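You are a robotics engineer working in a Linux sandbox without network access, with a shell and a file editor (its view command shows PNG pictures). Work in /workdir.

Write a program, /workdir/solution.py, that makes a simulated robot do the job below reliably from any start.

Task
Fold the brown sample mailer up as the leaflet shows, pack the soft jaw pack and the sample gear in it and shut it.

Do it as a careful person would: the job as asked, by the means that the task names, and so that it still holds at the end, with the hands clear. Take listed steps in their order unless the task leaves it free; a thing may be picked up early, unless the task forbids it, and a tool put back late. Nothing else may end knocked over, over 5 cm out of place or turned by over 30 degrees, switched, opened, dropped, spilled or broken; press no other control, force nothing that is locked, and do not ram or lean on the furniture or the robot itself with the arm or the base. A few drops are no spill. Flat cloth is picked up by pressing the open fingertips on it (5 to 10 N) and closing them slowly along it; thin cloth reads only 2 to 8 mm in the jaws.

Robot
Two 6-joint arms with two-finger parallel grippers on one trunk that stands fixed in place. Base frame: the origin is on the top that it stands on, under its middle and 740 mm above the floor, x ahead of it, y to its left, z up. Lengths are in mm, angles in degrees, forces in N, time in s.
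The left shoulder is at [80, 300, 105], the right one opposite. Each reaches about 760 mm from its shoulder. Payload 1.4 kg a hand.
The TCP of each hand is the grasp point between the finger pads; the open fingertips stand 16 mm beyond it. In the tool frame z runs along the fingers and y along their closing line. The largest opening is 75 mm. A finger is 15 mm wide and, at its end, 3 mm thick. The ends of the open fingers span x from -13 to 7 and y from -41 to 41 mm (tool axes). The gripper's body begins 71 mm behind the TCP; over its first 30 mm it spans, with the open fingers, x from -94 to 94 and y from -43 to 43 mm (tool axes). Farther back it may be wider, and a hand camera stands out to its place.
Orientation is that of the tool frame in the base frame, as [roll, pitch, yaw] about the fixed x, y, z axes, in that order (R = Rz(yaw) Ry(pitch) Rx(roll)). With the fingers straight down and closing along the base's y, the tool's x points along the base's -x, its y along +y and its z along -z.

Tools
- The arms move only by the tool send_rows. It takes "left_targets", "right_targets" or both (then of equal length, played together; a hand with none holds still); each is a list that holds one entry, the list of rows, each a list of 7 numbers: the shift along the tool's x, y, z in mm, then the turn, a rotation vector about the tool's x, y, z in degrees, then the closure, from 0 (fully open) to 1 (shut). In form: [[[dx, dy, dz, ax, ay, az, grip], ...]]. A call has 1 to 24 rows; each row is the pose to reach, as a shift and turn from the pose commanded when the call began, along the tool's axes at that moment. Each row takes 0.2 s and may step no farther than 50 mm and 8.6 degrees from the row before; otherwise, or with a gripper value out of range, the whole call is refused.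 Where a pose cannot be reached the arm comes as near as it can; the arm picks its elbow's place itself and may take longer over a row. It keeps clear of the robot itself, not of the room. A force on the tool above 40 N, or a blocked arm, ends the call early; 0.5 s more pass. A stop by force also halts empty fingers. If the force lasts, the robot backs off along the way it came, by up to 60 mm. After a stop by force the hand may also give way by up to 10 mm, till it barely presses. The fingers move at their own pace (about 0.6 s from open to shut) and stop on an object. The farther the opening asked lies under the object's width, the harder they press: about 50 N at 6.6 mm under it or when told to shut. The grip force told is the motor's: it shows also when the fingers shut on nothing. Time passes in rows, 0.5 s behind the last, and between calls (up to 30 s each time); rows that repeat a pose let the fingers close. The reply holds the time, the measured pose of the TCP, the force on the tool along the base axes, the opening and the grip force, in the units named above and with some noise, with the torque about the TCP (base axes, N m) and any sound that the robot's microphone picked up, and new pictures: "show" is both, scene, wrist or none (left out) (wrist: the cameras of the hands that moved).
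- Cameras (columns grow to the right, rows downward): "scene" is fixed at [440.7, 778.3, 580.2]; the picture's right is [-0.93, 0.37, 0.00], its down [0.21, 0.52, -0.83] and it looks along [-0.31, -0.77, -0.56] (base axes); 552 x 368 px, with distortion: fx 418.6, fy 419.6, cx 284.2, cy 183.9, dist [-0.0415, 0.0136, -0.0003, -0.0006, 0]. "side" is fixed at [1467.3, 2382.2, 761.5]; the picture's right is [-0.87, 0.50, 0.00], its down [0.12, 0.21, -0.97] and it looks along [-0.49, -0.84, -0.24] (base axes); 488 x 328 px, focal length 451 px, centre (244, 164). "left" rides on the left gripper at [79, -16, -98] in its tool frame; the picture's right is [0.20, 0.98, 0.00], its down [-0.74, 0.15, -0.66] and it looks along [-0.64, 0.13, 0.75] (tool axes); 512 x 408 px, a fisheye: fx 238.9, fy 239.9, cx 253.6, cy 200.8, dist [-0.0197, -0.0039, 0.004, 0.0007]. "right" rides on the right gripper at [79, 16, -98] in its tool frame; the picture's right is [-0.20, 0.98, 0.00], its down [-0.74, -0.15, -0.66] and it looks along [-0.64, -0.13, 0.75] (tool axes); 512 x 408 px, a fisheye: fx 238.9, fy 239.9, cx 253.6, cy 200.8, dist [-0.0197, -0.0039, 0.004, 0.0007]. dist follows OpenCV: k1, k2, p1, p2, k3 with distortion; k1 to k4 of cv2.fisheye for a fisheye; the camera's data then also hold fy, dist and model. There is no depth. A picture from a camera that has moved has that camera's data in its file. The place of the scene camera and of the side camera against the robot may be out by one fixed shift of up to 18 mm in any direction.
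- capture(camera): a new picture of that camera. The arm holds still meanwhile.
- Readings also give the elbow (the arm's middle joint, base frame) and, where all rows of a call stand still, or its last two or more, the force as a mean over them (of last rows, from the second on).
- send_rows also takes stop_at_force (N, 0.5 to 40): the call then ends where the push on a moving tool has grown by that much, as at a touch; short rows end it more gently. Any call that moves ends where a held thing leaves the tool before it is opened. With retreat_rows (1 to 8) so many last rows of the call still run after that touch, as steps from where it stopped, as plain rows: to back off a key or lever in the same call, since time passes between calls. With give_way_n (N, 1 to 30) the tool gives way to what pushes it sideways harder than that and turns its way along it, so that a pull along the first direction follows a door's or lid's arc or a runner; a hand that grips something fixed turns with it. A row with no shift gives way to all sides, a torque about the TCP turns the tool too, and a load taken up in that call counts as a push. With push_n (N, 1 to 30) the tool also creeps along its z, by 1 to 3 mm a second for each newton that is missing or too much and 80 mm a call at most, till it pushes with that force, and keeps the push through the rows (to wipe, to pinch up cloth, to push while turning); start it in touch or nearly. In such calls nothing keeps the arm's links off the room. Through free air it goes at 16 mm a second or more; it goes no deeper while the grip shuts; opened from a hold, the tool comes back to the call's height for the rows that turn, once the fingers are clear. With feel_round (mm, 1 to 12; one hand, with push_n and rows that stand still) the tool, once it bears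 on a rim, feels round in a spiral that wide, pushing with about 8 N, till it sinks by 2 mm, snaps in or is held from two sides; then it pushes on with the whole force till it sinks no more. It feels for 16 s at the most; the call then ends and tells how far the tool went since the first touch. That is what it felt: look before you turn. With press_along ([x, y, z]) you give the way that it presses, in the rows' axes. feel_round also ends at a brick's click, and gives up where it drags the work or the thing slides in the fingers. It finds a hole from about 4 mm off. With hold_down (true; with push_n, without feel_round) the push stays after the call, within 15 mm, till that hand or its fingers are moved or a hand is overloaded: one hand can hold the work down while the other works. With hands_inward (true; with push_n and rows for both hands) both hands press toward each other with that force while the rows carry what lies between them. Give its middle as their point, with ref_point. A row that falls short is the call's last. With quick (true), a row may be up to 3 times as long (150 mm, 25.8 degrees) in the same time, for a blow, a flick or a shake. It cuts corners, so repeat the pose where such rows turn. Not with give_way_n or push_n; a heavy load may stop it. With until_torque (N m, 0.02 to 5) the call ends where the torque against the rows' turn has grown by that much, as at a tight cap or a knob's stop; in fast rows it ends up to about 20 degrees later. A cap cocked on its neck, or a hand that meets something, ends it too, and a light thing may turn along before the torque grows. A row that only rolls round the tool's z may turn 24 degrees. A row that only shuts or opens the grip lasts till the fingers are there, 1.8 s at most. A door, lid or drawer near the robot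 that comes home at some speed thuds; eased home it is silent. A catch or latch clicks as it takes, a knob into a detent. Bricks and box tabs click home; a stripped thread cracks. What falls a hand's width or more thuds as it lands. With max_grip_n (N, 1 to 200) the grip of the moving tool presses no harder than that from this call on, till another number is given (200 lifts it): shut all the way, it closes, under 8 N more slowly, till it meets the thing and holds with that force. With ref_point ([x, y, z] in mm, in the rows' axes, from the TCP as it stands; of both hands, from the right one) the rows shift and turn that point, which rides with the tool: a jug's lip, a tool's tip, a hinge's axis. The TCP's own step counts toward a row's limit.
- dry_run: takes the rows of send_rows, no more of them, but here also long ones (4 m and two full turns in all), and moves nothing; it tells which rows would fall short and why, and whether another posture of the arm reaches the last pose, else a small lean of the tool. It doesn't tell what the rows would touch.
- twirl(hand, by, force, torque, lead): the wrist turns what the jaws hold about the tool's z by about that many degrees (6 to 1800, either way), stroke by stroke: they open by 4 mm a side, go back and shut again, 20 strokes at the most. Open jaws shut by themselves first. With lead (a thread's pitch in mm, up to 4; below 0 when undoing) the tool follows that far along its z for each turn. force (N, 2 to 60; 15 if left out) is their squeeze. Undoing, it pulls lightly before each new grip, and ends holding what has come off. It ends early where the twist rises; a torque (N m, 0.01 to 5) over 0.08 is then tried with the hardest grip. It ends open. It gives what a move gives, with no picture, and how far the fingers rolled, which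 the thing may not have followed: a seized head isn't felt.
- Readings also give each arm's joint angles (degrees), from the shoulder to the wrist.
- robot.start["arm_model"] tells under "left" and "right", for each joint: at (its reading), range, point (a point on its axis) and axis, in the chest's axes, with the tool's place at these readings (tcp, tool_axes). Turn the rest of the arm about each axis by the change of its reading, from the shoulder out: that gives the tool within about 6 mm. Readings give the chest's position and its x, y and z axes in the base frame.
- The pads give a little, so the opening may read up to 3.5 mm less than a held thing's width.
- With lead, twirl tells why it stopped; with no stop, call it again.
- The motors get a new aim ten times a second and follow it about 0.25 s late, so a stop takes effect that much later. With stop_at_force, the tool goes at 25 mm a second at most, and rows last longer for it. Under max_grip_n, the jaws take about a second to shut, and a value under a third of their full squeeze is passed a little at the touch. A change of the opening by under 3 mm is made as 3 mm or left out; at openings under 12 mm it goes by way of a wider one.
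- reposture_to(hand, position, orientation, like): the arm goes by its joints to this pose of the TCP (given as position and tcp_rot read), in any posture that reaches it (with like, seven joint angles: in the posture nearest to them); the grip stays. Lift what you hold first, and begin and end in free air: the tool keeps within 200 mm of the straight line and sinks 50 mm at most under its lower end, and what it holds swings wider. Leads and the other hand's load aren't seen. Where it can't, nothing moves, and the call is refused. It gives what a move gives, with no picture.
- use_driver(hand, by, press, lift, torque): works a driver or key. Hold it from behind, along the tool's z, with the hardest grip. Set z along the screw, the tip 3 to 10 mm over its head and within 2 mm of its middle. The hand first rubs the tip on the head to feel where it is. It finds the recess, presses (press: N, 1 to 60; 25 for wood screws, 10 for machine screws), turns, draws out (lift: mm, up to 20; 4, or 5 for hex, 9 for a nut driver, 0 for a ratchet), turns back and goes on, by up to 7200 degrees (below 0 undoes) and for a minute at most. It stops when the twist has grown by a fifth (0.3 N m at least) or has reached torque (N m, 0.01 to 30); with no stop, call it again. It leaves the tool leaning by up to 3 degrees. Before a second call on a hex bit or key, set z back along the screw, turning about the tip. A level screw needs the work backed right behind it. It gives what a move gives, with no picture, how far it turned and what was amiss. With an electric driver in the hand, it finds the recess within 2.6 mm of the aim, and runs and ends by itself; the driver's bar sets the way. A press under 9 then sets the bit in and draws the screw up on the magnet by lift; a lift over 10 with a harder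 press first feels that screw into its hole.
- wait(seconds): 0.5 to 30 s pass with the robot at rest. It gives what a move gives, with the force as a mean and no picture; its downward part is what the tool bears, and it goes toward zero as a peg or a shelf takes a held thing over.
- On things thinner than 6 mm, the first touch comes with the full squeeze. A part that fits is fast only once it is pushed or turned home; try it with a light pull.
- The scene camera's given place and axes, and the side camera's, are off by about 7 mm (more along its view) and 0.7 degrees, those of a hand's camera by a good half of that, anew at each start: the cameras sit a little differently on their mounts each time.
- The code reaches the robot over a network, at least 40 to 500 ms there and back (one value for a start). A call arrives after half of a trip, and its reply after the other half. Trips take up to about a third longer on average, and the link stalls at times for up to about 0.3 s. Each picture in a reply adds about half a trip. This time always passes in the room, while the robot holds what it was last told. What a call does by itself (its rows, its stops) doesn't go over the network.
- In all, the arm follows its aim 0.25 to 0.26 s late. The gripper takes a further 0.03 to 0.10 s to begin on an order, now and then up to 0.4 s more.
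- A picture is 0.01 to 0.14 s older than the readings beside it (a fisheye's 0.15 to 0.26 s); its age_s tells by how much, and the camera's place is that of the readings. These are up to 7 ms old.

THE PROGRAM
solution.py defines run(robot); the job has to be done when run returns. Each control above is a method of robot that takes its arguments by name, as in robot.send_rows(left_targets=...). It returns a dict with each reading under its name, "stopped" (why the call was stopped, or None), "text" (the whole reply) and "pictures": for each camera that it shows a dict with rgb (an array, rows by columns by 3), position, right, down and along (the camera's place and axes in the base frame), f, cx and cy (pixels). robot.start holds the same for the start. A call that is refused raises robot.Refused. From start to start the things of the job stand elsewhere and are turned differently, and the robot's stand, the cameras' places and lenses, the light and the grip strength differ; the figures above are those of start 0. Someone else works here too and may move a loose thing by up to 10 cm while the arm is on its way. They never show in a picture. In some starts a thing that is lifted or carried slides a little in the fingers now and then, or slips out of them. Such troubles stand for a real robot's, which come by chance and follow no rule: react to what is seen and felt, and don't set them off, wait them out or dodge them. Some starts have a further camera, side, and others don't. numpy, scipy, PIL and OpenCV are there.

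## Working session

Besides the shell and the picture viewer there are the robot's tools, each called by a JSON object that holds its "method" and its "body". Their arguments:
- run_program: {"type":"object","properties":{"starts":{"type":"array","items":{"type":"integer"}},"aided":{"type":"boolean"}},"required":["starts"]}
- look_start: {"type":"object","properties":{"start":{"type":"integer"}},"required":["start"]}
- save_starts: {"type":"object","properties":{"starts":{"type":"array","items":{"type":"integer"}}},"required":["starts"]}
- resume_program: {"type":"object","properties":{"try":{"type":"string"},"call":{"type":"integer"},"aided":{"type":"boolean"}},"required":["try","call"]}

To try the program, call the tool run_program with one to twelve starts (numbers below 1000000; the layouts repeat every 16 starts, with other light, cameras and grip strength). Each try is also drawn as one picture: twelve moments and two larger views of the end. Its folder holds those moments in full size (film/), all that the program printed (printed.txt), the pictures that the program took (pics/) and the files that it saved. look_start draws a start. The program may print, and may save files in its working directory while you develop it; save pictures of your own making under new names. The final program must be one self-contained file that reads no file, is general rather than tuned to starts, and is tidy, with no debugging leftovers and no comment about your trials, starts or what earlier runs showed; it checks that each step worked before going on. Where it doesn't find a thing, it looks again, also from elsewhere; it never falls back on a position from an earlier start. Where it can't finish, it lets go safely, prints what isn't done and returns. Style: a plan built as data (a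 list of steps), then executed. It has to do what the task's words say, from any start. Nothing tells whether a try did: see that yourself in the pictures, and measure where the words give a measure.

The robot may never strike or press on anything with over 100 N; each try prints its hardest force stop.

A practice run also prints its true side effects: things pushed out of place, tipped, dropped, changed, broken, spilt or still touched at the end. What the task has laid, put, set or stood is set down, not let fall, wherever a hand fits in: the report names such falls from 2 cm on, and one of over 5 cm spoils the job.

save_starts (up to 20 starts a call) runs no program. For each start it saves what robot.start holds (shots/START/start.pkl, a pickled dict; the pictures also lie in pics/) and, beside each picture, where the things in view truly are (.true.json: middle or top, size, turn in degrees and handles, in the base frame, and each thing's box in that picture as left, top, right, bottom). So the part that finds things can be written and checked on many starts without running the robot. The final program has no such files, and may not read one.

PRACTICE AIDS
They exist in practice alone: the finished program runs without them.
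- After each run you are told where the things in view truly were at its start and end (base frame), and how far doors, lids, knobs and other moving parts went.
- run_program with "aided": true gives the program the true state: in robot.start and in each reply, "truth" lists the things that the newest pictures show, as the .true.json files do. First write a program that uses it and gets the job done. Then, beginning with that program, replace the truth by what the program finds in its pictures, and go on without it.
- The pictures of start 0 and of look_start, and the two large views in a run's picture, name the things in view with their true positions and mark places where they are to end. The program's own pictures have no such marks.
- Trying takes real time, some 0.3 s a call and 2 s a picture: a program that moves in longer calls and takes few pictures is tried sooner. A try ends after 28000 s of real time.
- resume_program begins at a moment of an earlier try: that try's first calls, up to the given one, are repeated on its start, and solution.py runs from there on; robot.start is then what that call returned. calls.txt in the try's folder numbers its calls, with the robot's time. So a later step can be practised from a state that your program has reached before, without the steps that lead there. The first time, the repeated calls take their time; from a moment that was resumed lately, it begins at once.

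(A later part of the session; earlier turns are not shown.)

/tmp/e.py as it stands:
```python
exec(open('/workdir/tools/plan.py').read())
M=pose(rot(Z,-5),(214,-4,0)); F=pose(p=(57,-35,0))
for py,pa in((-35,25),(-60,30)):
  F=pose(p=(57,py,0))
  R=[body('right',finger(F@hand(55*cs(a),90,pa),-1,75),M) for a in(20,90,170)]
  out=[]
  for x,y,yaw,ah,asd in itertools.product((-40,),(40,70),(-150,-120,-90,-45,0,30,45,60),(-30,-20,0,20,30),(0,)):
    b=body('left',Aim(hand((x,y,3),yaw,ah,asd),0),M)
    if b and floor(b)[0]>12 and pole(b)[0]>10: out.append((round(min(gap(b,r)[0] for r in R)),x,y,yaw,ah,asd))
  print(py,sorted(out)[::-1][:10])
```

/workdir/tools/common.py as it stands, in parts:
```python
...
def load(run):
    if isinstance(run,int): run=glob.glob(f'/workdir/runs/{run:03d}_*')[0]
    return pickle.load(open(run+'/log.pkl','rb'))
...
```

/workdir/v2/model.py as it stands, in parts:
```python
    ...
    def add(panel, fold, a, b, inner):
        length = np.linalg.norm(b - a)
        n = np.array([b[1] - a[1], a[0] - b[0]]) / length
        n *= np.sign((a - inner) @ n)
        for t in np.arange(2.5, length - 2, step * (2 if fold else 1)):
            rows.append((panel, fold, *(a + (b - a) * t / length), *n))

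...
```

```bash
cd /workdir; cat tools/mock.py tools/c2.py tools/common.py tools/geom.py tools/show.py tools/mk.sh; for e in e13 e14 e15 e16 e17 e18 e19 e20; do echo "# $e"; cat src/$e.py; done
```

```text
"""Kinematic mock: checks every intended row (true pose) for limits and clearances. usage: mock.py start [v]"""
exec(open('/workdir/tools/opt.py').read())
class Mock:
    class Refused(Exception): pass
    def __init__(s,n):
        s.start=pickle.load(open(f'/workdir/shots/{n}/start.pkl','rb'))
        s.start['truth']=json.load(open(f'/workdir/shots/{n}/pics/000_scene.true.json'))['things']
        s.T={h:from_rpy(s.start[h+'_position'],s.start[h+'_tcp_rot']) for h in SIDES}; s.g={h:0 for h in SIDES}; s.t=0; s.n=0
    def rep(s):
        s.n+=1
        d=dict(s.start); d['time']=round(s.t,1)
        for h in SIDES:
            d[h+'_position']=list(s.T[h][:3,3]); d[h+'_tcp_rot']=list(rpy(s.T[h])); d[h+'_gripper_width']=75*(1-s.g[h])
        return d
    def reposture_to(s,hand,position,orientation,**k):
        s.T[hand]=from_rpy(position,orientation); return s.rep()
    def send_rows(s,left_targets=None,right_targets=None,**k):
        for h,r in (('left',left_targets),('right',right_targets)):
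            if r: n=len(r[0]); r=r[0][-1]; s.T[h]=s.T[h]@pose(Rot.from_rotvec(np.radians(r[3:6])).as_matrix(),r[:3]); s.g[h]=r[6]
        s.t+=.5+.2*n
        return s.rep()
    def capture(s,camera): return s.rep()
    def wait(s,seconds):
        d=s.rep(); s.t+=seconds
        for h in SIDES:
            if 38<d[h+'_gripper_width']<46: d[h+'_gripper_width']=57
        return d
    def dry_run(s,**k): return s.rep()
def instrument(G,m,LIM=8):
    R=G['Rig']; move,command=R.move,R.command; Q={}
    def cmd(self,s,q,load):
        Q.setdefault(s,[]).append(q); return command(self,s,q,load)
    def mv(self,paths,*a,**k):
        Q.clear(); w0=dict(self.width); out=move(self,paths,*a,**k); M=self.belief.mailer(); ang={n:round(v) for n,v in self.belief.angles().items()}; W={}
        transit=k.get('by_joints') or (len(a)>2 and a[2])
        for i in range(len(next(iter(Q.values())))):
            aims={s:Aim(inv(M)@self.belief.tool(s,Q[s][i] if s in Q else self.goal[s])@TIP,max(self.width[s],w0[s] if i<3 else 0)) for s in SIDES}
            for key,v in margins(aims,ang,M).items():
                if key!='hh' and key[0] not in [s[0] for s in Q]: continue
                if ('fing' in key and not transit) or v>=LIM or ('card' in key and a[:2]==(20,6)): continue
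                W[key]=min(W.get(key,99),round(v))
        if W:
            f=sys._getframe(1); sys.stderr.write(f'call {m.n} {f.f_back.f_code.co_name}>{f.f_code.co_name}:{f.f_lineno} {"T" if transit else ""} {W}\n')
        return out
    R.move,R.command=mv,cmd
    R.look=lambda s,*a,**k:s.call("capture",camera="left") and dict(score=1,x=np.zeros(22)); R.picture=lambda s,*a,**k:s.call('capture',camera='left') and None
    if 'Probe' in G:
        P=G['Probe']; P.cheat=lambda s:None; P.relook=lambda s,*a:[s.call("capture",camera="left") for _ in "ab"]; old=P.resume
        def resume(robot,*a):
            r=old(robot,*a); m.T=dict(r.sent); m.g={h:1-r.width[h]/75 for h in SIDES}; m.n=r.n; return r
        P.resume=resume; old2=P.resume_at
        def resume_at(robot,*a):
            r=old2(robot,*a); m.T=dict(r.sent); m.g={h:1-r.width[h]/75 for h in SIDES}; m.n=r.n; return r
        P.resume_at=resume_at
if __name__=='__main__':
    os.chdir('/tmp'); G={'__name__':'sol'}; exec(open('/workdir/solution.py').read(),G)
    if len(sys.argv)<3: G['print']=lambda *a,**k:None
    m=Mock(int(sys.argv[1])); instrument(G,m)
    G['run'](m); print('mock done',m.n,'calls',round(m.t),'s')
import sys, pickle, json, glob, os, time
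for f in ('kin','cam','model','track','belief'): exec(open(f'/workdir/v2/{f}.py').read())
np.set_printoptions(precision=1,suppress=True,linewidth=200)
def reading(d,s): return from_rpy(d[s+'_position'],d[s+'_tcp_rot'])
SWAP={"left":"right","right":"left"}
def my_name(n):
    n=n.replace("brown sample mailer","").strip()
    if not n: return "M"
    w=[SWAP.get(x,x) for x in n.split() if x!="wall"]
    if "wing" in w: w=[x for x in w if x!="lid"]
    if "tuck" in w: w=["tuck"]
    return " ".join(w)
def frames_of(runs):
    """pictures of a chain of runs with the running truth"""
    T={}; last={}
    for r in runs:
        r,stop=r if isinstance(r,tuple) else (r,1e9)
        for l in pickle.load(open(glob.glob(f'/workdir/runs/{r:03d}_*')[0]+'/log.pkl','rb')):
            if l['n']>stop: break
            d=l['d']; last.update(d)
            if d.get('pictures'):
                t=d.get('truth') or []; t=t.get('things',t) if isinstance(t,dict) else t
                F={my_name(x['name']):x for x in t}; T.update(F)
                for s,p in d['pictures'].items():
                    if s in SIDES: yield dict(run=r,n=l['n'],s=s,pic=p,q=ik(s,reading(last,s)),l=l,angles={k:T[k]['now'] if k in T else 0 for k in FOLDS},fresh=F,place=np.array([*T['M']['centre'][:2],T['M']['yaw']-90]) if 'M' in T else None)
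def overlay(view,m,good,sc=1):
    im=cv2.resize(view.rgb[...,::-1],None,fx=sc,fy=sc,interpolation=cv2.INTER_CUBIC)
    for p,g,s in zip(m['uv'],good,m['seen']):
        if s: cv2.circle(im,tuple(int(round((v+.5)*sc-.5)) for v in p),1 if sc>1 else 0,(0,255,0) if g else (0,0,255),-1)
    return im
def montage(ims,cols,out='/workdir/pics/m.png'):
    h=max(i.shape[0] for i in ims);w=max(i.shape[1] for i in ims); W=np.zeros((h*((len(ims)+cols-1)//cols),w*cols,3),np.uint8)
    for k,i in enumerate(ims): W[h*(k//cols):h*(k//cols)+i.shape[0],w*(k%cols):w*(k%cols)+i.shape[1]]=i
    cv2.imwrite(out,W)
import sys, pickle, json, glob, os
for f in ('kin','cam','model','track','belief'): exec(open(f'/workdir/src/{f}.py').read())
np.set_printoptions(precision=1,suppress=True,linewidth=200)
def load(run):
    if isinstance(run,int): run=glob.glob(f'/workdir/runs/{run:03d}_*')[0]
    return pickle.load(open(run+'/log.pkl','rb'))
def rectify(cam,F,x0,x1,y0,y1,s,T=None,grid=10):
    xs=np.arange(x0,x1,1/s);ys=np.arange(y0,y1,1/s)
    gx,gy=np.meshgrid(xs,ys)
    P=np.stack([gx,gy,0*gx],-1)@F[:3,:3].T+F[:3,3]
    uv=cam.project(P,T).astype(np.float32)
    im=cv2.remap(cam.rgb,uv[...,0],uv[...,1],cv2.INTER_CUBIC)[...,::-1].copy()
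    if grid:
        ov=im.copy()
        for x in range(int(np.ceil(x0/grid))*grid,int(x1),grid):
            cv2.line(ov,(int((x-x0)*s),0),(int((x-x0)*s),im.shape[0]),(255,255,0) if x%(5*grid) else (0,0,255),1)
            if x%(2*grid)==0: cv2.putText(im,str(x),(int((x-x0)*s)+1,12),0,0.4,(255,0,0),1)
        for y in range(int(np.ceil(y0/grid))*grid,int(y1),grid):
            cv2.line(ov,(0,int((y-y0)*s)),(im.shape[1],int((y-y0)*s)),(255,255,0) if y%(5*grid) else (0,0,255),1)
            if y%(2*grid)==0: cv2.putText(im,str(y),(1,int((y-y0)*s)-1),0,0.4,(255,0,0),1)
        im=cv2.addWeighted(im,0.7,ov,0.3,0)
    return im
def reading(d,s): return from_rpy(d[s+'_position'],d[s+'_tcp_rot'])
def overlay(view,fit,scale=2):
    im=cv2.resize(view.rgb[...,::-1],None,fx=scale,fy=scale,interpolation=cv2.INTER_CUBIC)
    T,a=fit['state']; P=edge_points(folded(a),T[:3,3])[0]; uv=view.project(P,T)
    for p,g,s in zip(uv,fit['good'],fit['seen']):
        if s: cv2.circle(im,tuple(int(round((v+.5)*scale-.5)) for v in p),1,(0,255,0) if g else (0,0,255),-1)
    return im
from scipy.spatial import cKDTree
def box(x,y,z,st=6):
    return np.stack(np.meshgrid(*[np.linspace(a,b,max(2,int((b-a)/st)+1)) for a,b in (x,y,z)]),-1).reshape(-1,3)
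def shell(x,y,z,st=6):
    g=box(x,y,z,st);lo,hi=g.min(0),g.max(0);return g[((g==lo)|(g==hi)).any(1)]
def cyl(a,b,r,st=8):
    a,b=np.array(a,float),np.array(b,float);u=(b-a)/np.linalg.norm(b-a);v=np.cross(u,[.3,.5,.8]);v/=np.linalg.norm(v);w=np.cross(u,v)
    return np.array([a+(b-a)*t+rr*(np.cos(p)*v+np.sin(p)*w) for t in np.linspace(0,1,int(np.linalg.norm(b-a)/st)+2) for rr in ((r,r*.66,r*.33) if t in(0,1) else (r,)) for p in np.linspace(0,6.28,20)])
_F=np.array([(x,y,z) for z in np.linspace(-62,16,20) for x in np.linspace(np.interp(z,[-50,-40,-20,0,16],[-92,-62,-35,-17,-4]),7,12) for y in np.array([0,.5,1])*np.interp(z,[-50,-40,-20,0,16],[24,21,12,6,2.5])])
_P=dict(plate=shell((-94,7),(-45,45),(-86,-62)),cyl=cyl((-44,0,-86),(-44,0,-195),29),cam=shell((72,96),(-12,12),(-120,-96)),motor=cyl((-30,0,74),(-100,0,74),32),pitch=cyl((0,-35,0),(0,35,0),32),fore=cyl((-60,0,40),(-60,0,245),28,14),upper=cyl((0,0,0),(0,0,264),35,14))
tr=lambda F,p:p@F[:3,:3].T+F[:3,3]
def parts(s,T,g):
    q=ik(s,T);_,P=fk(s,q,True)
    o=37.5*(1-g)
    c=np.array([84,-16*SIGN[s],-108])
    return dict(fp=tr(T,_F+(0,o,0)),fm=tr(T,(_F+(0,o,0))*(1,-1,1)),plate=tr(T,_P['plate']),cyl=tr(T,_P['cyl']),cam=tr(T,np.r_[_P['cam']+(0,c[1],0),np.linspace((-15,0,-120),c,14)]),
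      motor=tr(P[2],_P['motor']),pitch=tr(P[2],_P['pitch']),fore=tr(P[1],_P['fore']),upper=tr(P[0],_P['upper']))
def cloud(p):
    return np.vstack(list(p.values())),np.concatenate([[k]*len(v) for k,v in p.items()])
def gap(a,b):
    (A,na),(B,nb)=cloud(a),cloud(b)
    d,i=cKDTree(A).query(B,distance_upper_bound=80);j=d.argmin()
    return (d[j],na[i[j]],nb[j]) if np.isfinite(d[j]) else (80,'','')
def pole(a):
    A,n=cloud(a);d=np.hypot(A[:,0],A[:,1])-np.where(A[:,2]<80,46,20);return d.min(),n[d.argmin()]
def floor(a):
    d={k:v[:,2].min() for k,v in a.items() if k not in('fp','fm')};k=min(d,key=d.get);return d[k],k
"""show.py RUN[_start] cols scale [crop=l,t,r,b] [ov] n n n : pictures of these calls from log.pkl -> pics/m.png"""
exec(open('/workdir/tools/common.py').read())
r=sys.argv[1]; run=glob.glob(f'/workdir/runs/{int(r.split("_")[0]):03d}_start'+(r.split('_')[1] if '_' in r else '*'))[0]
L={l['n']:l for l in load(run)}; cols,sc=int(sys.argv[2]),float(sys.argv[3]); A=sys.argv[4:]; crop=None; ov='ov' in A
for a in A:
    if a.startswith('crop='): crop=list(map(int,a[5:].split(',')))
ims=[]
for n in [int(a) for a in A if a.isdigit()]:
    for k,p in L[n]['d']['pictures'].items():
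        im=cv2.resize(np.asarray(p['rgb'])[...,::-1],None,fx=sc,fy=sc,interpolation=cv2.INTER_CUBIC if sc>1 else cv2.INTER_AREA)
        if ov and k in SIDES:
            l=L.get(n+1,L[n]); B=Belief(l['mounts']); B.x=l['x']; v=View(p); T=B.eye(k,ik(k,reading(L[n]['d'] if k+'_position' in L[n]['d'] else L[n-1]['d'],k)))
            m=match_edges(v,T,B.angles(),2.5); uv=v.project(edge_points(folded(B.angles()),T[:3,3])[0],T)
            for q,s,g in zip(uv,m['seen'],m['found']&(abs(m['offset'])<1.2)):
                if s: cv2.circle(im,tuple(int(round((u+.5)*sc-.5)) for u in q),1,(0,255,0) if g else (0,0,255),-1)
        c=crop or ([30,0,480,408] if k in SIDES else [0,0,552,368])
        im=im[int(c[1]*sc):int(c[3]*sc),int(c[0]*sc):int(c[2]*sc)].copy()
        cv2.putText(im,f'{n} {k}',(3,14),0,.5,(0,255,255),1); ims.append(im)
h=max(i.shape[0] for i in ims);w=max(i.shape[1] for i in ims)
W=np.zeros((h*((len(ims)+cols-1)//cols),w*cols,3),np.uint8)
for k,i in enumerate(ims): W[h*(k//cols):h*(k//cols)+i.shape[0],w*(k%cols):w*(k%cols)+i.shape[1]]=i
cv2.imwrite('/workdir/pics/m.png',W)
#!/bin/bash
# usage: mk.sh a b c -> solution.py from src/a.py src/b.py ...
cd /workdir; : > solution.py
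for f in "$@"; do cat src/$f.py >> solution.py; printf '\n\n' >> solution.py; done
python3 -m py_compile solution.py
# e13
def run(robot):
    r = Probe.resume(robot, "021", "cal")
    try:
        def best(creases, L, top):
            s, k, way = r.choose({(s, k, way): {s: [pinch(Pinch(C, L, way), 70, a) for a in (0, top)]} for s in SIDES for k, C in enumerate(creases) for way in (1, -1)})
            print(s, k, way); park(r, OTHER[s]); return s, Pinch(creases[k], L, way)
        s, P = best([pose(p=(57, y, 0)) for y in (-70, -35, 35, 70)], 61, 36)
        for a, t, rise in ((13, 0.5, (9, 9)), (13, 0.5, (9, 12)), (13, 0.5, (12, 12)), (13, 0.5, (12, 15)), (13, 0.5, (9, 15)), (36, 5, (9, 13)), (36, 5, (9, 13))):
            pinch_up(r, s, P, a, t, rise, 13); r.belief.shake(2, 1)
        s, P = best([pose(rot(Z, -90), (x, -166.3, 0)) for x in (0,)], 59.4, 40)
        for a, t, rise in ((13, 0.5, (9, 9)), (13, 0.5, (9, 12)), (13, 0.5, (12, 15)), (36, 5, (9, 13))):
            pinch_up(r, s, P, a, t, rise, 13); r.belief.shake(2, 1)
    finally:
        r.save()
# e14
def run(robot):
    r = Probe.resume(robot, "035", "back")
    try:
        r.move({"right": [shifted(r.aim("right"), (-60, 0, 30))]})
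        s = carry(r, [(285, 40, 92), (285, 30, 140)], ["left"]); r.relook(s)
        r.move({s: [raised(r.aim(s), 30)]})
        s = carry(r, [(285, 0, 180)], ["left"]); r.relook(s)
        r.mark("p2")
        for g in (1, -1):
            fold_ears(r, g)
            r.mark(f"ears{g}")
    finally:
        r.save()
# e15
def run(robot):
    r = Probe.resume(robot, "036", "p2")
    try:
        for g in (-1, 1):
            lift_side(r, g); r.relook(worker(g))
        r.mark("lifted")
        for g in (1, -1):
            fold_ears(r, g)
        r.mark("ears")
        roll_side(r, -1)
        r.mark("rolled")
    finally:
        r.save()
# e16
def run(robot):
    r = Probe.resume(robot, "037", "ears")
    try:
        park(r, "right")
        hold_front(r, 1); release(r, "left"); r.relook("left")
        r.mark("righted")
        roll_side(r, -1, hold_back)
        r.mark("rolled")
    finally:
        r.save()
# e17
def run(robot):
    r = Probe.resume(robot, "049", "rolled")
    try:
        r.picture("left"); r.cheat()
        park(r, "left", "right")
        upright = hold_front(r, 1, 87)
        roll_side(r, 1, upright)
        r.mark("rolled2")
    finally:
        r.save()
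# e18
def run(robot):
    r = Probe.resume(robot, "050", "rolled2")
    try:
        park(r, "left", "right")
        shift_item(r, "left", (228, 372, 27), (265, 385, 0)); stow(r, "left", 265, 385, 0, 45, (-3, -30))
        park(r, "left")
        stow(r, "right", 283, -300, 0, 52, (-6, 32))
        park(r, "right")
        r.mark("packed")
        for g in (1, -1):
            hold_front2(r, g)
            fold_wing(r, g)
            release(r, worker(-g))
            park(r, "left", "right")
        r.mark("wings")
        shut_lid(r, 1)
    finally:
        r.save()
# e19
def run(robot):
    r = Probe.resume(robot, "051", "packed")
    try:
        for g in (1, -1):
            hold_lid(r, g)
            fold_wing(r, g)
            release(r, worker(-g), 50)
            r.picture(worker(g)); r.say("released"); r.cheat()
            park(r, "left", "right")
        r.mark("wings")
        shut_lid(r, 1)
    finally:
        r.save()
# e20
def run(robot):
    r = Probe.resume(robot, "054", "wings")
    try:
        hold_side(r, 1)
        bend_tuck(r, 1)
        r.mark("tuck")
        shut_lid(r, 1)
    finally:
        r.save()
```

```bash
cd /workdir; cat tools/opt.py; ls shots/4 shots/4/pics; python3 -c "
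import json
t=json.load(open('shots/4/pics/000_scene.true.json'))
t=t if isinstance(t,list) else t.get('things',t)
for x in t: print({k:v for k,v in x.items()})
" | cut -c1-260 | head -40
```

```text
"""fast signed clearances + a small CMA optimiser. keys = [(aims{side:Aim}, angles, skip{side:panels})]"""
exec(open('/workdir/tools/plan.py').read())
from scipy.spatial import ConvexHull
_FZ=np.array([(x,y*np.interp(z,[-62,-40,-20,0,16],[24,21,12,6,2.5]),z) for z in(-62,-50,-40,-20,0,16) for x in(np.interp(z,[-50,-40,-20,0,16],[-92,-62,-35,-17,-4]),7) for y in(0,1)])
def _hull(P):
    e=ConvexHull(P).equations; return e[np.unique(e.round(3),axis=0,return_index=True)[1]]
_H=[_hull(_FZ[(_FZ[:,2]>=a)&(_FZ[:,2]<=b)]) for a,b in((-20,16),(-40,-20),(-62,-40))]
def sd_box(p,lo,hi):
    d=np.maximum(np.array(lo)-p,p-np.array(hi)); return np.sqrt((np.maximum(d,0)**2).sum(1))+np.minimum(d.max(1),0)
def sd_cyl(p,a,b,r):
    a=np.array(a,float); u=np.array(b,float)-a; L=np.sqrt(u@u); u/=L; v=p-a; t=v@u
    d1=np.sqrt(np.maximum((v*v).sum(1)-t*t,0))-r; d2=abs(t-L/2)-L/2
    return np.hypot(np.maximum(d1,0),np.maximum(d2,0))+np.minimum(np.maximum(d1,d2),0)
loc=lambda F,p:(p-F[:3,3])@F[:3,:3]
_C=dict(f=_F[::7],plate=shell((-94,7),(-45,45),(-86,-62),16),cyl=cyl((-44,0,-86),(-44,0,-195),29,25)[::2],cam=shell((72,96),(-12,12),(-120,-96),24),motor=cyl((-30,0,74),(-100,0,74),32,30)[::2],pitch=cyl((0,-35,0),(0,35,0),32,35)[::2],fore=cyl((-60,0,40),(-60,0,245),28,40)[::3])
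class Arm:
    def __init__(a,s,aim,M):
        a.s=s; a.T=M@aim.T@inv(TIP); a.q=ik(s,a.T); a.o=aim.width/2
        if a.q is None: return
        a.P=fk(s,a.q,True)[1]; cy=-16*SIGN[s]
        a.fing=tr(a.T,np.r_[_C['f']+(0,a.o,0),(_C['f']+(0,a.o,0))*(1,-1,1)])
        a.hand=tr(a.T,np.r_[_C['plate'],_C['cam']+(0,cy,0)])
        a.body=np.r_[a.hand,tr(a.T,_C['cyl']),tr(a.P[2],np.r_[_C['motor'],_C['pitch']])]; a.fore=tr(a.P[1],_C['fore'])
    def fingers(a,p):
        p=loc(a.T,p); p[:,1]=abs(p[:,1])-a.o
        return np.min([(p@h[:,:3].T+h[:,3]).max(1) for h in _H],0)
    def rest(a,p):
        t=loc(a.T,p); w=loc(a.P[2],p); cy=-16*SIGN[a.s]
        return dict(plate=sd_box(t,(-94,-45,-86),(7,45,-62)).min(),cyl=sd_cyl(t,(-44,0,-86),(-44,0,-195),29).min(),cam=min(sd_box(t,(72,cy-12,-120),(96,cy+12,-96)).min(),sd_cyl(t,(-15,0,-120),(84,cy,-108),6).min()),
            motor=min(sd_cyl(w,(-30,0,74),(-100,0,74),32).min(),sd_cyl(w,(0,-35,0),(0,35,0),32).min()),fore=sd_cyl(loc(a.P[1],p),(-60,0,40),(-60,0,245),28).min())
def _pts(o,st=9):
    g=box((o[:,0].min(),o[:,0].max()),(o[:,1].min(),o[:,1].max()),(1.5,1.5),14)[::2]; g=g[depth_inside(o,g[:,:2])>2]
    e=np.vstack([np.linspace(a,b,int(np.linalg.norm(b-a)/6)+2)[:-1] for a,b in zip(o,np.roll(o,-1,0))]); return np.r_[g,np.c_[e,np.full(len(e),1.5)]]
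_PTS={n:_pts(PANELS[n][3]) for n in NAMES}; _LAB=np.concatenate([[i]*len(_PTS[n]) for i,n in enumerate(NAMES)]); _CACHE={}
def card(angles,M):
    k=(tuple(sorted(angles.items())),M.tobytes())
    if k not in _CACHE:
        if len(_CACHE)>3000: _CACHE.clear()
        F=folded(angles); P=np.vstack([tr(M@F[n],_PTS[n]) for n in NAMES]); up=P[:,2]>4.5; _CACHE[k]=P[up],_LAB[up]
    return _CACHE[k]
def margins(aims,angles,M,skip=()):
    o={}; A={s:Arm(s,a,M) for s,a in aims.items()}; P,lab=card(angles,M)
    for s,a in A.items():
        c=s[0]
        if a.q is None: return {c+'reach':-100-np.linalg.norm(a.T[:3,3]-a.T[:3,2]*166-(60,300*SIGN[s],105))/10}
        m=np.minimum(a.q-LO,HI-a.q)-(0,0,15,0,10,0); o[f'{c}:q{m.argmin()+1}']=m.min()*1.5
        o[c+':floor']=a.body[:,2].min()-3
        B=np.r_[a.body,a.fing]; o[c+':pole']=(np.hypot(B[:,0],B[:,1])-np.where(B[:,2]<80,46,20)).min()-5
        o[c+':base']=np.hypot(np.maximum(np.hypot(B[:,0]-60,abs(B[:,1])-300)-45,0),np.maximum(B[:,2]-140,0)).min()-12
        H=np.r_[a.hand,a.fing]; o[c+':self']=min(sd_cyl(loc(a.P[1],H),(-60,0,40),(-60,0,245),28).min(),sd_cyl(loc(a.P[0],H),(0,0,0),(0,0,264),35).min())-5
        if len(P):
            r=a.rest(P); k=min(r,key=r.get); o[f'{c}:{k}/card']=r[k]-1.5
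            keep=~np.isin(lab,[NAMES.index(n) for n in skip]); keep&=((P-a.T[:3,3])**2).sum(1)<130**2
            if keep.any(): d=a.fingers(P[keep]); o[f'{c}:fing/{NAMES[lab[keep][d.argmin()]]}']=(d.min()-1.5)*1.7
    if len(A)==2:
        l,r=A.values(); v=[]
        for a,b in((l,r),(r,l)):
            B=np.r_[b.body,b.fing,b.fore]; v+=[*a.rest(B).values(),a.fingers(b.fing).min()]
        o['hh']=min(v)-10
    return o
def worst(keys,Ms,show=False):
    v=[]
    for aims,ang,skip in keys:
        o={}
        for M in Ms:
            for k,x in margins(aims,ang,M,skip).items(): o[k]=min(x,o.get(k,1e9))
        v+=list(o.values())
        if show: print('   ',' '.join(f'{k}={x:.0f}' for k,x in sorted(o.items(),key=lambda t:t[1])[:4]),*[a.T[:3,3].round() for a in aims.values()])
    v=np.array(v); m=v.min(); return m-4*np.log(np.exp(-(np.minimum(v,30)-m)/4).sum())*0.5,m
def cma(f,x0,sd,iters=40,lam=16,seed=0):
    rng=np.random.default_rng(seed); n=len(x0); m=np.array(x0,float); sd=np.array(sd,float); C=np.eye(n); mu=lam//2; w=np.log(mu+.5)-np.log(np.arange(1,mu+1)); w/=w.sum(); me=1/(w@w); sg=1.; ps=np.zeros(n); cs=(me+2)/(n+me+5); cm=min(.4,2*me/(n*n+me)+.05); best=(f(m),m)
    for it in range(iters):
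        A=np.linalg.cholesky(C); z=rng.normal(size=(lam,n)); y=z@A.T; X_=m+sg*y*sd; v=np.array([f(x) for x in X_]); o=np.argsort(-v)[:mu]
        if v[o[0]]>best[0]: best=(v[o[0]],X_[o[0]])
        m=m+sg*(w@y[o])*sd; C=(1-cm)*C+cm*(y[o].T*w)@y[o]; ps=(1-cs)*ps+np.sqrt(cs*(2-cs)*me)*(w@z[o]); sg*=np.exp(cs/1.5*(np.linalg.norm(ps)/np.sqrt(n)-1))
    return best
def tune(make,spec,Ms,iters=30,seed=0,pen=None,show=True):
    """spec: name -> (start, sd, lo, hi); make(**params) -> keys"""
    names=list(spec); S=np.array([spec[n] for n in names],float)
    def f(x):
        c=np.clip(x,S[:,2],S[:,3]); p=dict(zip(names,c))
        try: k=make(**p)
        except ValueError: return -500
        return worst(k,Ms)[0]-3*(((x-c)/S[:,1])**2).sum()-(pen(**p) if pen else 0)
    v,x=cma(f,S[:,0],S[:,1],iters,seed=seed); p={n:int(round(a)) for n,a in zip(names,np.clip(x,S[:,2],S[:,3]))}
    print(round(worst(make(**p),Ms)[1]),p,flush=True)
    if show: worst(make(**p),Ms,True)
    return p
def tip_slope(aim,angles,name,lead=0):
    """by how many degrees the finger's upper part stands off the panel it touches"""
    o=aim.width/2; P=np.vstack([FINGER*(1,k,1)+(0,k*o,0) for k in ((1,-1) if not lead else (lead,))]); h=-P[:,2]
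    P=moved(inv(folded(angles)[name])@aim.T,P); m=(h>7)&(depth_inside(PANELS[name][3],P[:,:2])>-4); t=h<1
    return np.degrees(np.arcsin(np.clip((P[t,2].max()-P[m,2])/h[m],-1,1))).min() if m.any() else 40
shots/4:
pics
start.pkl

shots/4/pics:
000_left.json
000_left.png
000_left.true.json
000_right.json
000_right.png
000_right.true.json
000_scene.json
000_scene.png
000_scene.true.json
000_side.json
000_side.png
000_side.true.json
{'name': 'brown sample mailer', 'centre': [217.0, 94.0, 2.0], 'size': [196.0, 113.0, 3.0], 'yaw': 108.0, 'tilt': 0, 'foot_top_z': [0.0, 3.0], 'box': [264, 147, 326, 209]}
{'name': 'soft jaw pack', 'centre': [228.0, 372.0, 10.0], 'size': [85.0, 45.0, 20.0], 'yaw': 27.0, 'tilt': 0, 'foot_top_z': [0.0, 20.0], 'box': [342, 114, 371, 132]}
{'name': 'brown sample mailer inside', 'top': [213.0, 93.0, 3.0], 'size': [152.0, 86.0], 'yaw': 108.0}
{'name': 'sample gear', 'centre': [283.0, -300.0, 9.0], 'size': [52.0, 52.0, 18.0], 'yaw': 20.0, 'tilt': 0, 'foot_top_z': [0.0, 18.0], 'box': [201, 273, 224, 297]}
{'name': 'thumb nut', 'centre': [315.0, -388.0, 7.0], 'size': [24.0, 24.0, 14.0], 'yaw': 90.0, 'tilt': 0, 'foot_top_z': [0.0, 14.0], 'box': [189, 314, 201, 326]}
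{'name': 'brown sample mailer right front ear', 'centre': [260.0, 235.0, 2.0], 'handles': [[250.0, 252.0, 2.0]], 'moves': 'turns', 'axis': [0.95, 0.32, 0.0], 'pivot': [270.0, 212.0, 2.0], 'now': -0.0, 'shut_open': [90.0, 0.0], 'box': [327, 147, 347, 164]}
{'name': 'thumb nut', 'centre': [250.0, -388.0, 7.0], 'size': [24.0, 24.0, 14.0], 'yaw': 90.0, 'tilt': 0, 'foot_top_z': [0.0, 14.0], 'box': [171, 297, 182, 309]}
{'name': 'brown sample mailer front wall', 'centre': [299.0, 122.0, 2.0], 'moves': 'turns', 'axis': [0.32, -0.95, 0.0], 'pivot': [271.0, 112.0, 2.0], 'now': 0.0, 'shut_open': [90.0, 0.0], 'box': [303, 159, 346, 215]}
{'name': 'saddle clamp', 'centre': [255.0, -468.0, 8.0], 'size': [14.0, 48.0, 16.0], 'yaw': 97.0, 'tilt': 0, 'foot_top_z': [0.0, 16.0], 'box': [141, 319, 162, 338]}
{'name': 'brown sample mailer right outer wall', 'centre': [176.0, 216.0, 2.0], 'moves': 'turns', 'axis': [0.95, 0.32, 0.0], 'pivot': [186.0, 187.0, 2.0], 'now': 0.0, 'shut_open': [90.0, 0.0], 'box': [291, 132, 333, 158]}
{'name': 'brown sample mailer right wall top', 'centre': [166.0, 248.0, 2.0], 'moves': 'turns', 'axis': [0.95, 0.32, 0.0], 'pivot': [167.0, 245.0, 2.0], 'now': -0.0, 'shut_open': [90.0, 0.0], 'box': [299, 131, 332, 142]}
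{'name': 'ribbed hand grip', 'centre': [165.0, -379.0, 24.0], 'size': [40.0, 40.0, 22.0], 'yaw': 90.0, 'tilt': 87, 'foot_top_z': [3.0, 44.0], 'box': [145, 267, 163, 284]}
{'name': 'brown sample mailer left inner wall', 'centre': [279.0, -92.0, 2.0], 'handles': [[286.0, -113.0, 2.0]], 'moves': 'turns', 'axis': [-0.95, -0.32, 0.0], 'pivot': [270.0, -63.0, 2.0], 'now': 0.0, 'shut_open': [90.0, 0.0], 'box': [254, 215, 292, 246]}
{'name': 'brown sample mailer right inner wall', 'centre': [155.0, 280.0, 2.0], 'handles': [[148.0, 301.0, 2.0]], 'moves': 'turns', 'axis': [0.95, 0.32, 0.0], 'pivot': [164.0, 252.0, 2.0], 'now': 0.0, 'shut_open': [90.0, 0.0], 'box': [300, 119, 338, 142]}
{'name': 'knob holder', 'centre': [165.0, -378.0, 4.0], 'size': [40.0, 52.0, 8.0], 'yaw': 90.0, 'tilt': 0, 'foot_top_z': [0.0, 8.0], 'box': [144, 267, 170, 292]}
{'name': 'brown sample mailer left wall top', 'centre': [269.0, -60.0, 2.0], 'moves': 'turns', 'axis': [-0.95, -0.32, 0.0], 'pivot': [268.0, -57.0, 2.0], 'now': 0.0, 'shut_open': [90.0, 0.0], 'box': [255, 214, 293, 228]}
```

```bash
cd /workdir; cat tools/plan.py | head -30; python3 - <<'E'
import cv2,numpy as np
ims=[]
for n in range(16):
    a=cv2.imread(f'shots/{n}/pics/000_scene.png'); a=cv2.resize(a,(414,276),interpolation=cv2.INTER_AREA); cv2.putText(a,str(n),(3,14),0,.5,(0,255,255),1); ims.append(a)
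cv2.imwrite('pics/m.png',np.vstack([np.hstack(ims[i*4:i*4+4]) for i in range(4)]))
ims=[]
for n in range(8):
  for s in ('left','right'):
    a=cv2.imread(f'shots/{n}/pics/000_{s}.png'); a=cv2.resize(a,(410,326),interpolation=cv2.INTER_AREA); cv2.putText(a,f'{n}{s}',(3,14),0,.5,(0,255,255),1); ims.append(a)
cv2.imwrite('pics/m2.png',np.vstack([np.hstack(ims[i*4:i*4+4]) for i in range(4)]))
E
```

```text
"""offline planning helpers"""
exec(open('/workdir/tools/common.py').read()); exec(open('/workdir/tools/geom.py').read())
exec(open('/workdir/src/rig.py').read()); exec(open('/workdir/src/prim.py').read())
import itertools
def body(s,a,M,margin=3):
    T=M@a.T@inv(TIP); q=ik(s,T)
    if q is None or (q<LO+margin).any() or (q>HI-margin).any(): return None
    return parts(s,T,1-a.width/75)
def place(x,y,yaw): return pose(rot(Z,yaw),(x,y,0))
def card_gap(P,M,angles,skip=()):
    """least distance of body points to the card: (fingers, rest), each (mm, part, panel)"""
    A,n=cloud(P); keep=A[:,2]<300; A,n=A[keep],n[keep]; F=folded(angles); fing=(n=='fp')|(n=='fm'); best=[(99,'',''),(99,'','')]
    for name in NAMES:
        p=moved(inv(M@F[name]),A); dz=abs(p[:,2]-1.5)-1.5; near=dz<60
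        if not near.any(): continue
        d=np.full(len(A),99.); d[near]=np.hypot(np.maximum(dz[near],0),np.maximum(-depth_inside(PANELS[name][3],p[near,:2]),0))
        for k,m in enumerate((fing,~fing)):
            if k==0 and name in skip: continue
            if m.any() and d[m].min()<best[k][0]: best[k]=(round(float(d[m].min()),1),str(n[m][d[m].argmin()]),name)
    return best
def own_base(P):
    A,n=cloud({k:v for k,v in P.items() if k not in('upper','fore')}); d=np.minimum(*[np.hypot(np.maximum(np.hypot(A[:,0]-60,A[:,1]-g*300)-45,0),np.maximum(A[:,2]-140,0)) for g in(1,-1)]); return d.min()
def self_gap(P):
    return gap({k:P[k] for k in('fp','fm','plate','cam')},{k:P[k] for k in('upper','fore')})[0]
def qof(s,a,M):
    return ik(s,M@a.T@inv(TIP))
def margin(s,a,M):
    q=qof(s,a,M)
    if q is None: return -99
    m=np.minimum(q-LO,HI-q); m[4]-=15; m[2]-=20
```

View /workdir/pics/m.png

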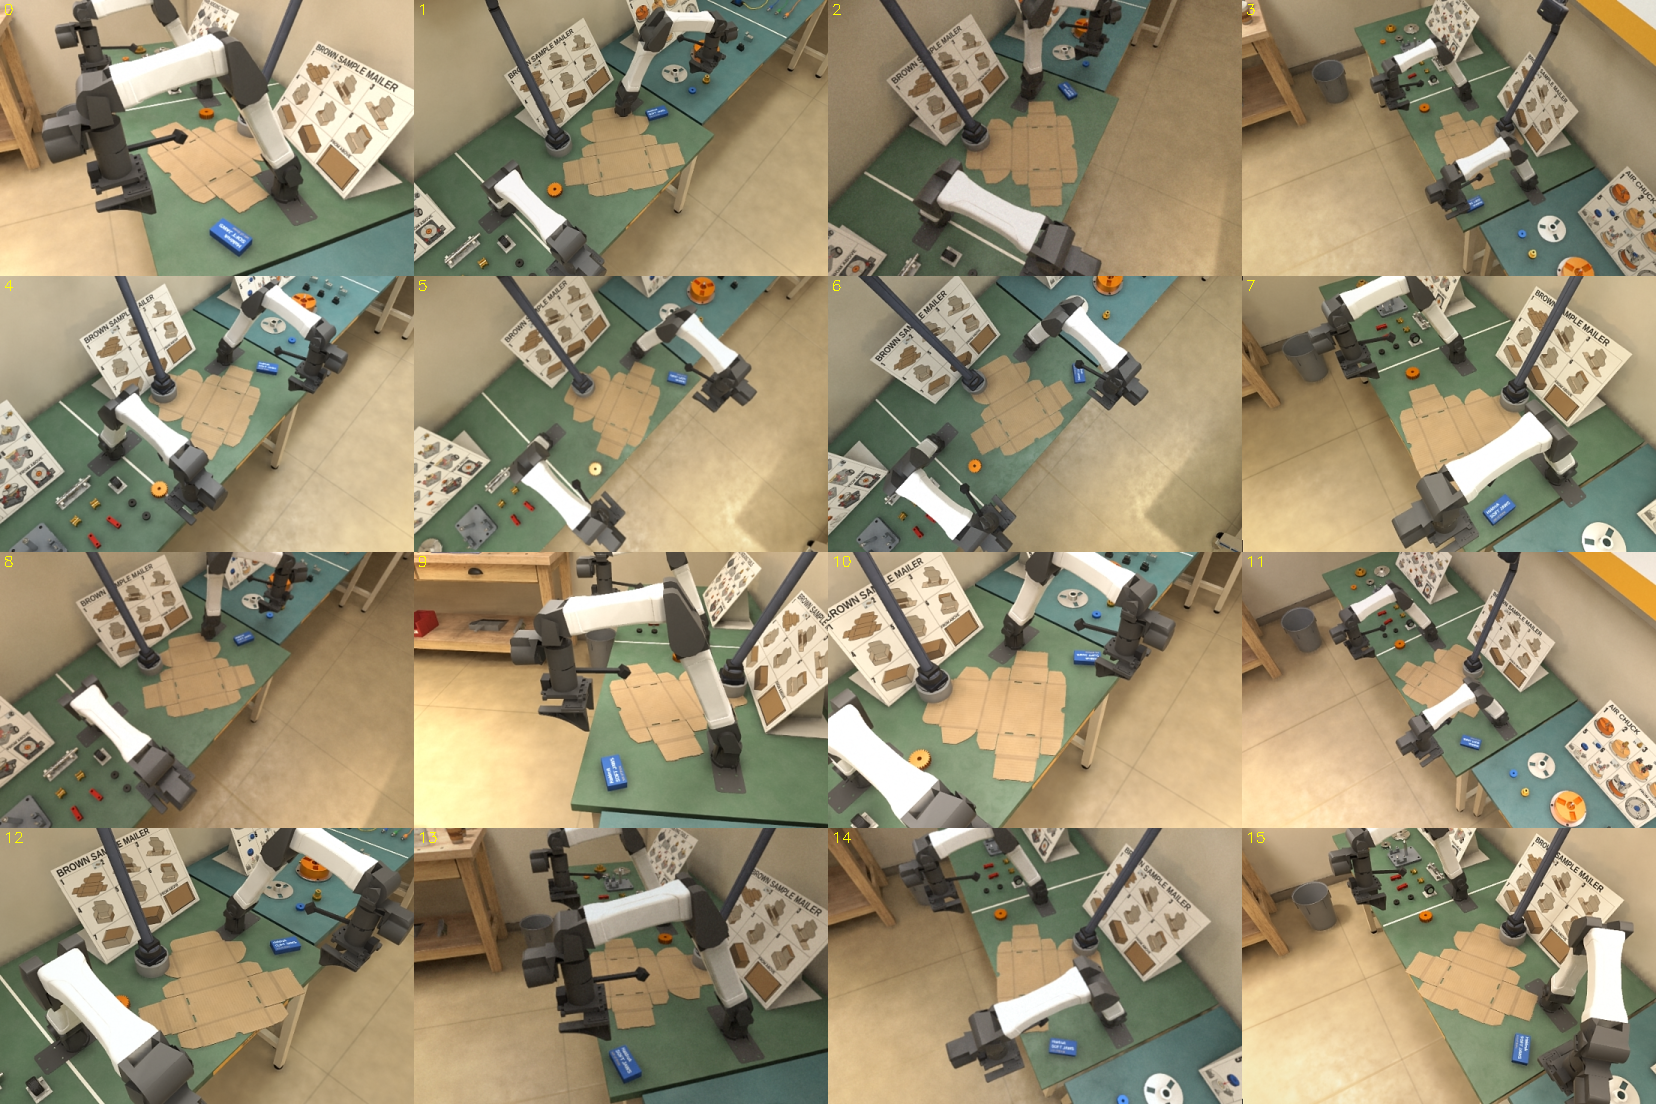

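View /workdir/pics/m2.png

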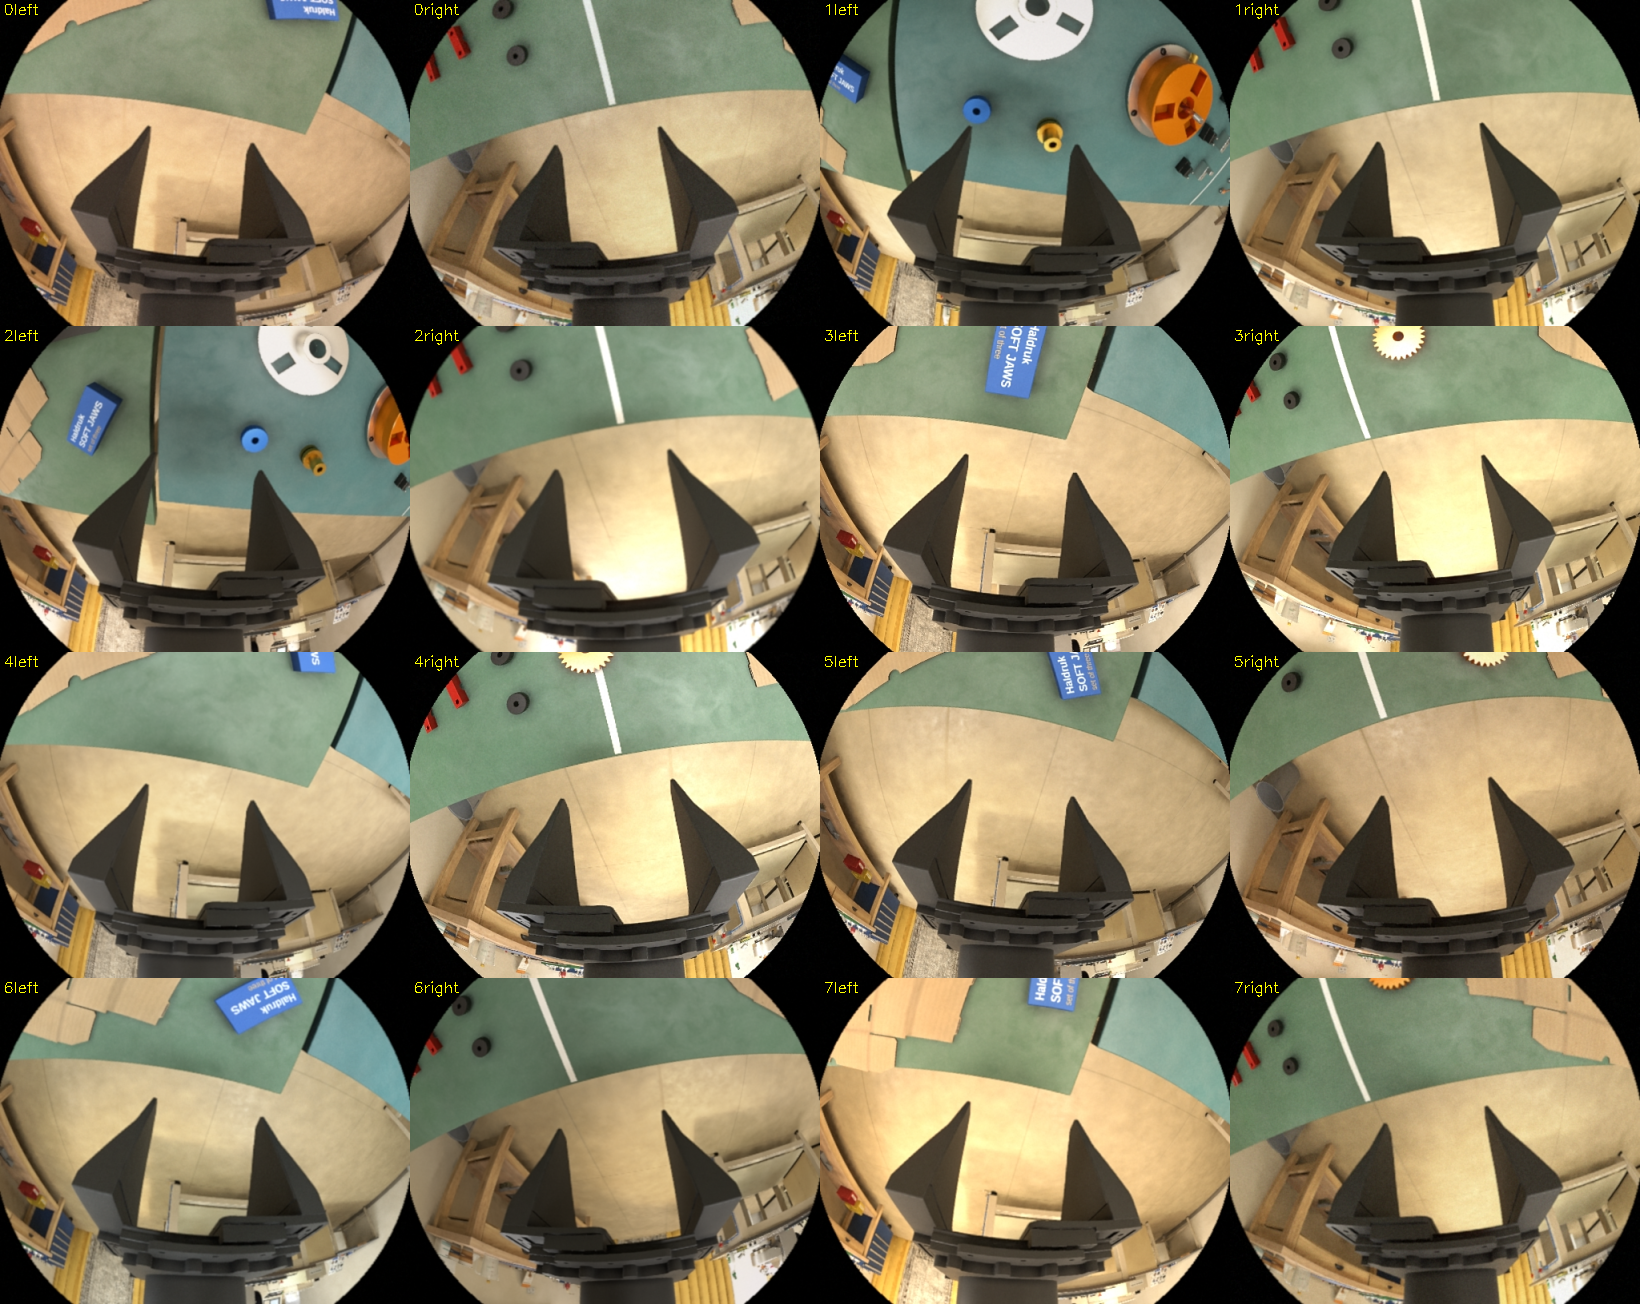

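```bash
cd /workdir; df -h . | tail -1; du -sh runs; ls runs/057_start4 runs/057_start4/pics | head -30; python3 - <<'E'
import pickle,json,glob,numpy as np
names={}
for n in range(16):
    s=pickle.load(open(f'shots/{n}/start.pkl','rb'))
    print(n,s['left_position'],s['left_tcp_rot'],s['right_position'],s['arm_model']['left']['joints'][0]['point'] if 'joints' in s['arm_model']['left'] else '', s['chest position'])
    for f in glob.glob(f'shots/{n}/pics/*.true.json'):
        for t in json.load(open(f))['things']:
            if 'mailer' not in t['name'] and 'centre' in t: names.setdefault(t['name'],set()).add((tuple(t['centre']),tuple(t.get('size',()))))
for k,v in names.items():
    c=np.array([a for a,b in v]); 
    if abs(c[:,1]).min()<620: print(k,c.min(0),c.max(0),list(v)[0][1])
E
```

```text
/dev/vda        252G  2.9G   79G   4% /
1.4G	runs
runs/057_start4:
calls.txt
film
film.png
log.pkl
marks.pkl
pics
printed.txt
solution.py

runs/057_start4/pics:
408_right.json
408_right.png
412_right.json
412_right.png
414_right.json
414_right.png
416_right.json
416_right.png
418_right.json
418_right.png
420_right.json
420_right.png
422_right.json
422_right.png
424_right.json
424_right.png
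426_right.json
426_right.png
428_right.json
0 [398.1, 296.9, 114.0] [-179.8, -1.1, -180.0] [397.6, -296.6, 121.1]  [0.1, 0.0, 104.8]
1 [187.0, 627.6, 113.0] [179.3, -0.2, -179.8] [396.9, -297.3, 121.1]  [0.1, -0.1, 104.9]
2 [194.2, 526.4, 114.6] [179.3, -0.1, -180.0] [396.4, -296.6, 121.9]  [-0.1, 0.2, 105.0]
3 [394.6, 297.0, 118.5] [-179.8, -1.8, -179.9] [398.3, -297.3, 125.0]  [-0.1, -0.1, 105.1]
4 [395.6, 296.6, 114.4] [-179.8, -1.7, 179.9] [395.5, -297.2, 122.0]  [0.0, -0.0, 105.0]
5 [397.2, 296.8, 131.1] [-179.7, -1.4, -180.0] [399.8, -297.1, 126.5]  [-0.1, -0.0, 105.1]
6 [395.3, 296.6, 128.0] [-179.8, -1.9, -180.0] [398.8, -297.5, 127.1]  [-0.3, -0.0, 105.1]
7 [397.4, 296.8, 113.5] [-179.8, -1.2, 180.0] [398.5, -297.0, 120.4]  [0.0, -0.1, 104.8]
8 [211.3, 517.1, 112.8] [179.2, -0.2, -179.8] [397.5, -297.2, 121.1]  [0.0, -0.0, 105.1]
9 [397.4, 296.7, 114.2] [-179.8, -1.3, 179.9] [397.0, -297.1, 121.4]  [-0.1, 0.0, 105.0]
10 [396.0, 296.9, 114.4] [-179.8, -1.6, 180.0] [397.6, -297.1, 121.1]  [0.1, -0.0, 105.1]
11 [397.4, 296.7, 113.6] [-179.8, -1.3, 179.9] [397.9, -296.9, 120.5]  [0.0, -0.1, 105.2]
12 [397.9, 296.8, 114.2] [-179.8, -1.1, 180.0] [397.1, -297.4, 120.9]  [0.1, -0.1, 104.8]
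13 [397.5, 297.2, 113.8] [-179.9, -1.1, -179.9] [397.0, -297.0, 121.1]  [0.0, 0.0, 104.9]
14 [396.6, 297.0, 114.3] [-179.8, -1.5, 180.0] [397.9, -296.7, 121.3]  [0.1, 0.0, 104.8]
15 [195.0, 525.5, 126.6] [179.5, -0.2, 179.9] [399.4, -296.9, 126.9]  [-0.1, -0.0, 104.9]
soft jaw pack [177. 276.  10.] [365. 385.  10.] (85.0, 45.0, 20.0)
sample gear [  55. -338.    9.] [ 336. -140.    9.] (52.0, 52.0, 18.0)
thumb nut [ 200. -488.    7.] [ 315. -388.    7.] (24.0, 24.0, 14.0)
saddle clamp [ 205. -543.    8.] [ 255. -468.    8.] (14.0, 48.0, 16.0)
ribbed hand grip [ 115. -479.   24.] [ 165. -379.   24.] (40.0, 40.0, 22.0)
knob holder [ 165. -378.    4.] [ 165. -378.    4.] (40.0, 52.0, 8.0)
knurled work stop [210. 485.   7.] [210. 585.   7.] (31.0, 31.0, 14.0)
half shell [ 165. -468.    8.] [ 165. -468.    8.] (23.0, 26.0, 16.0)
```

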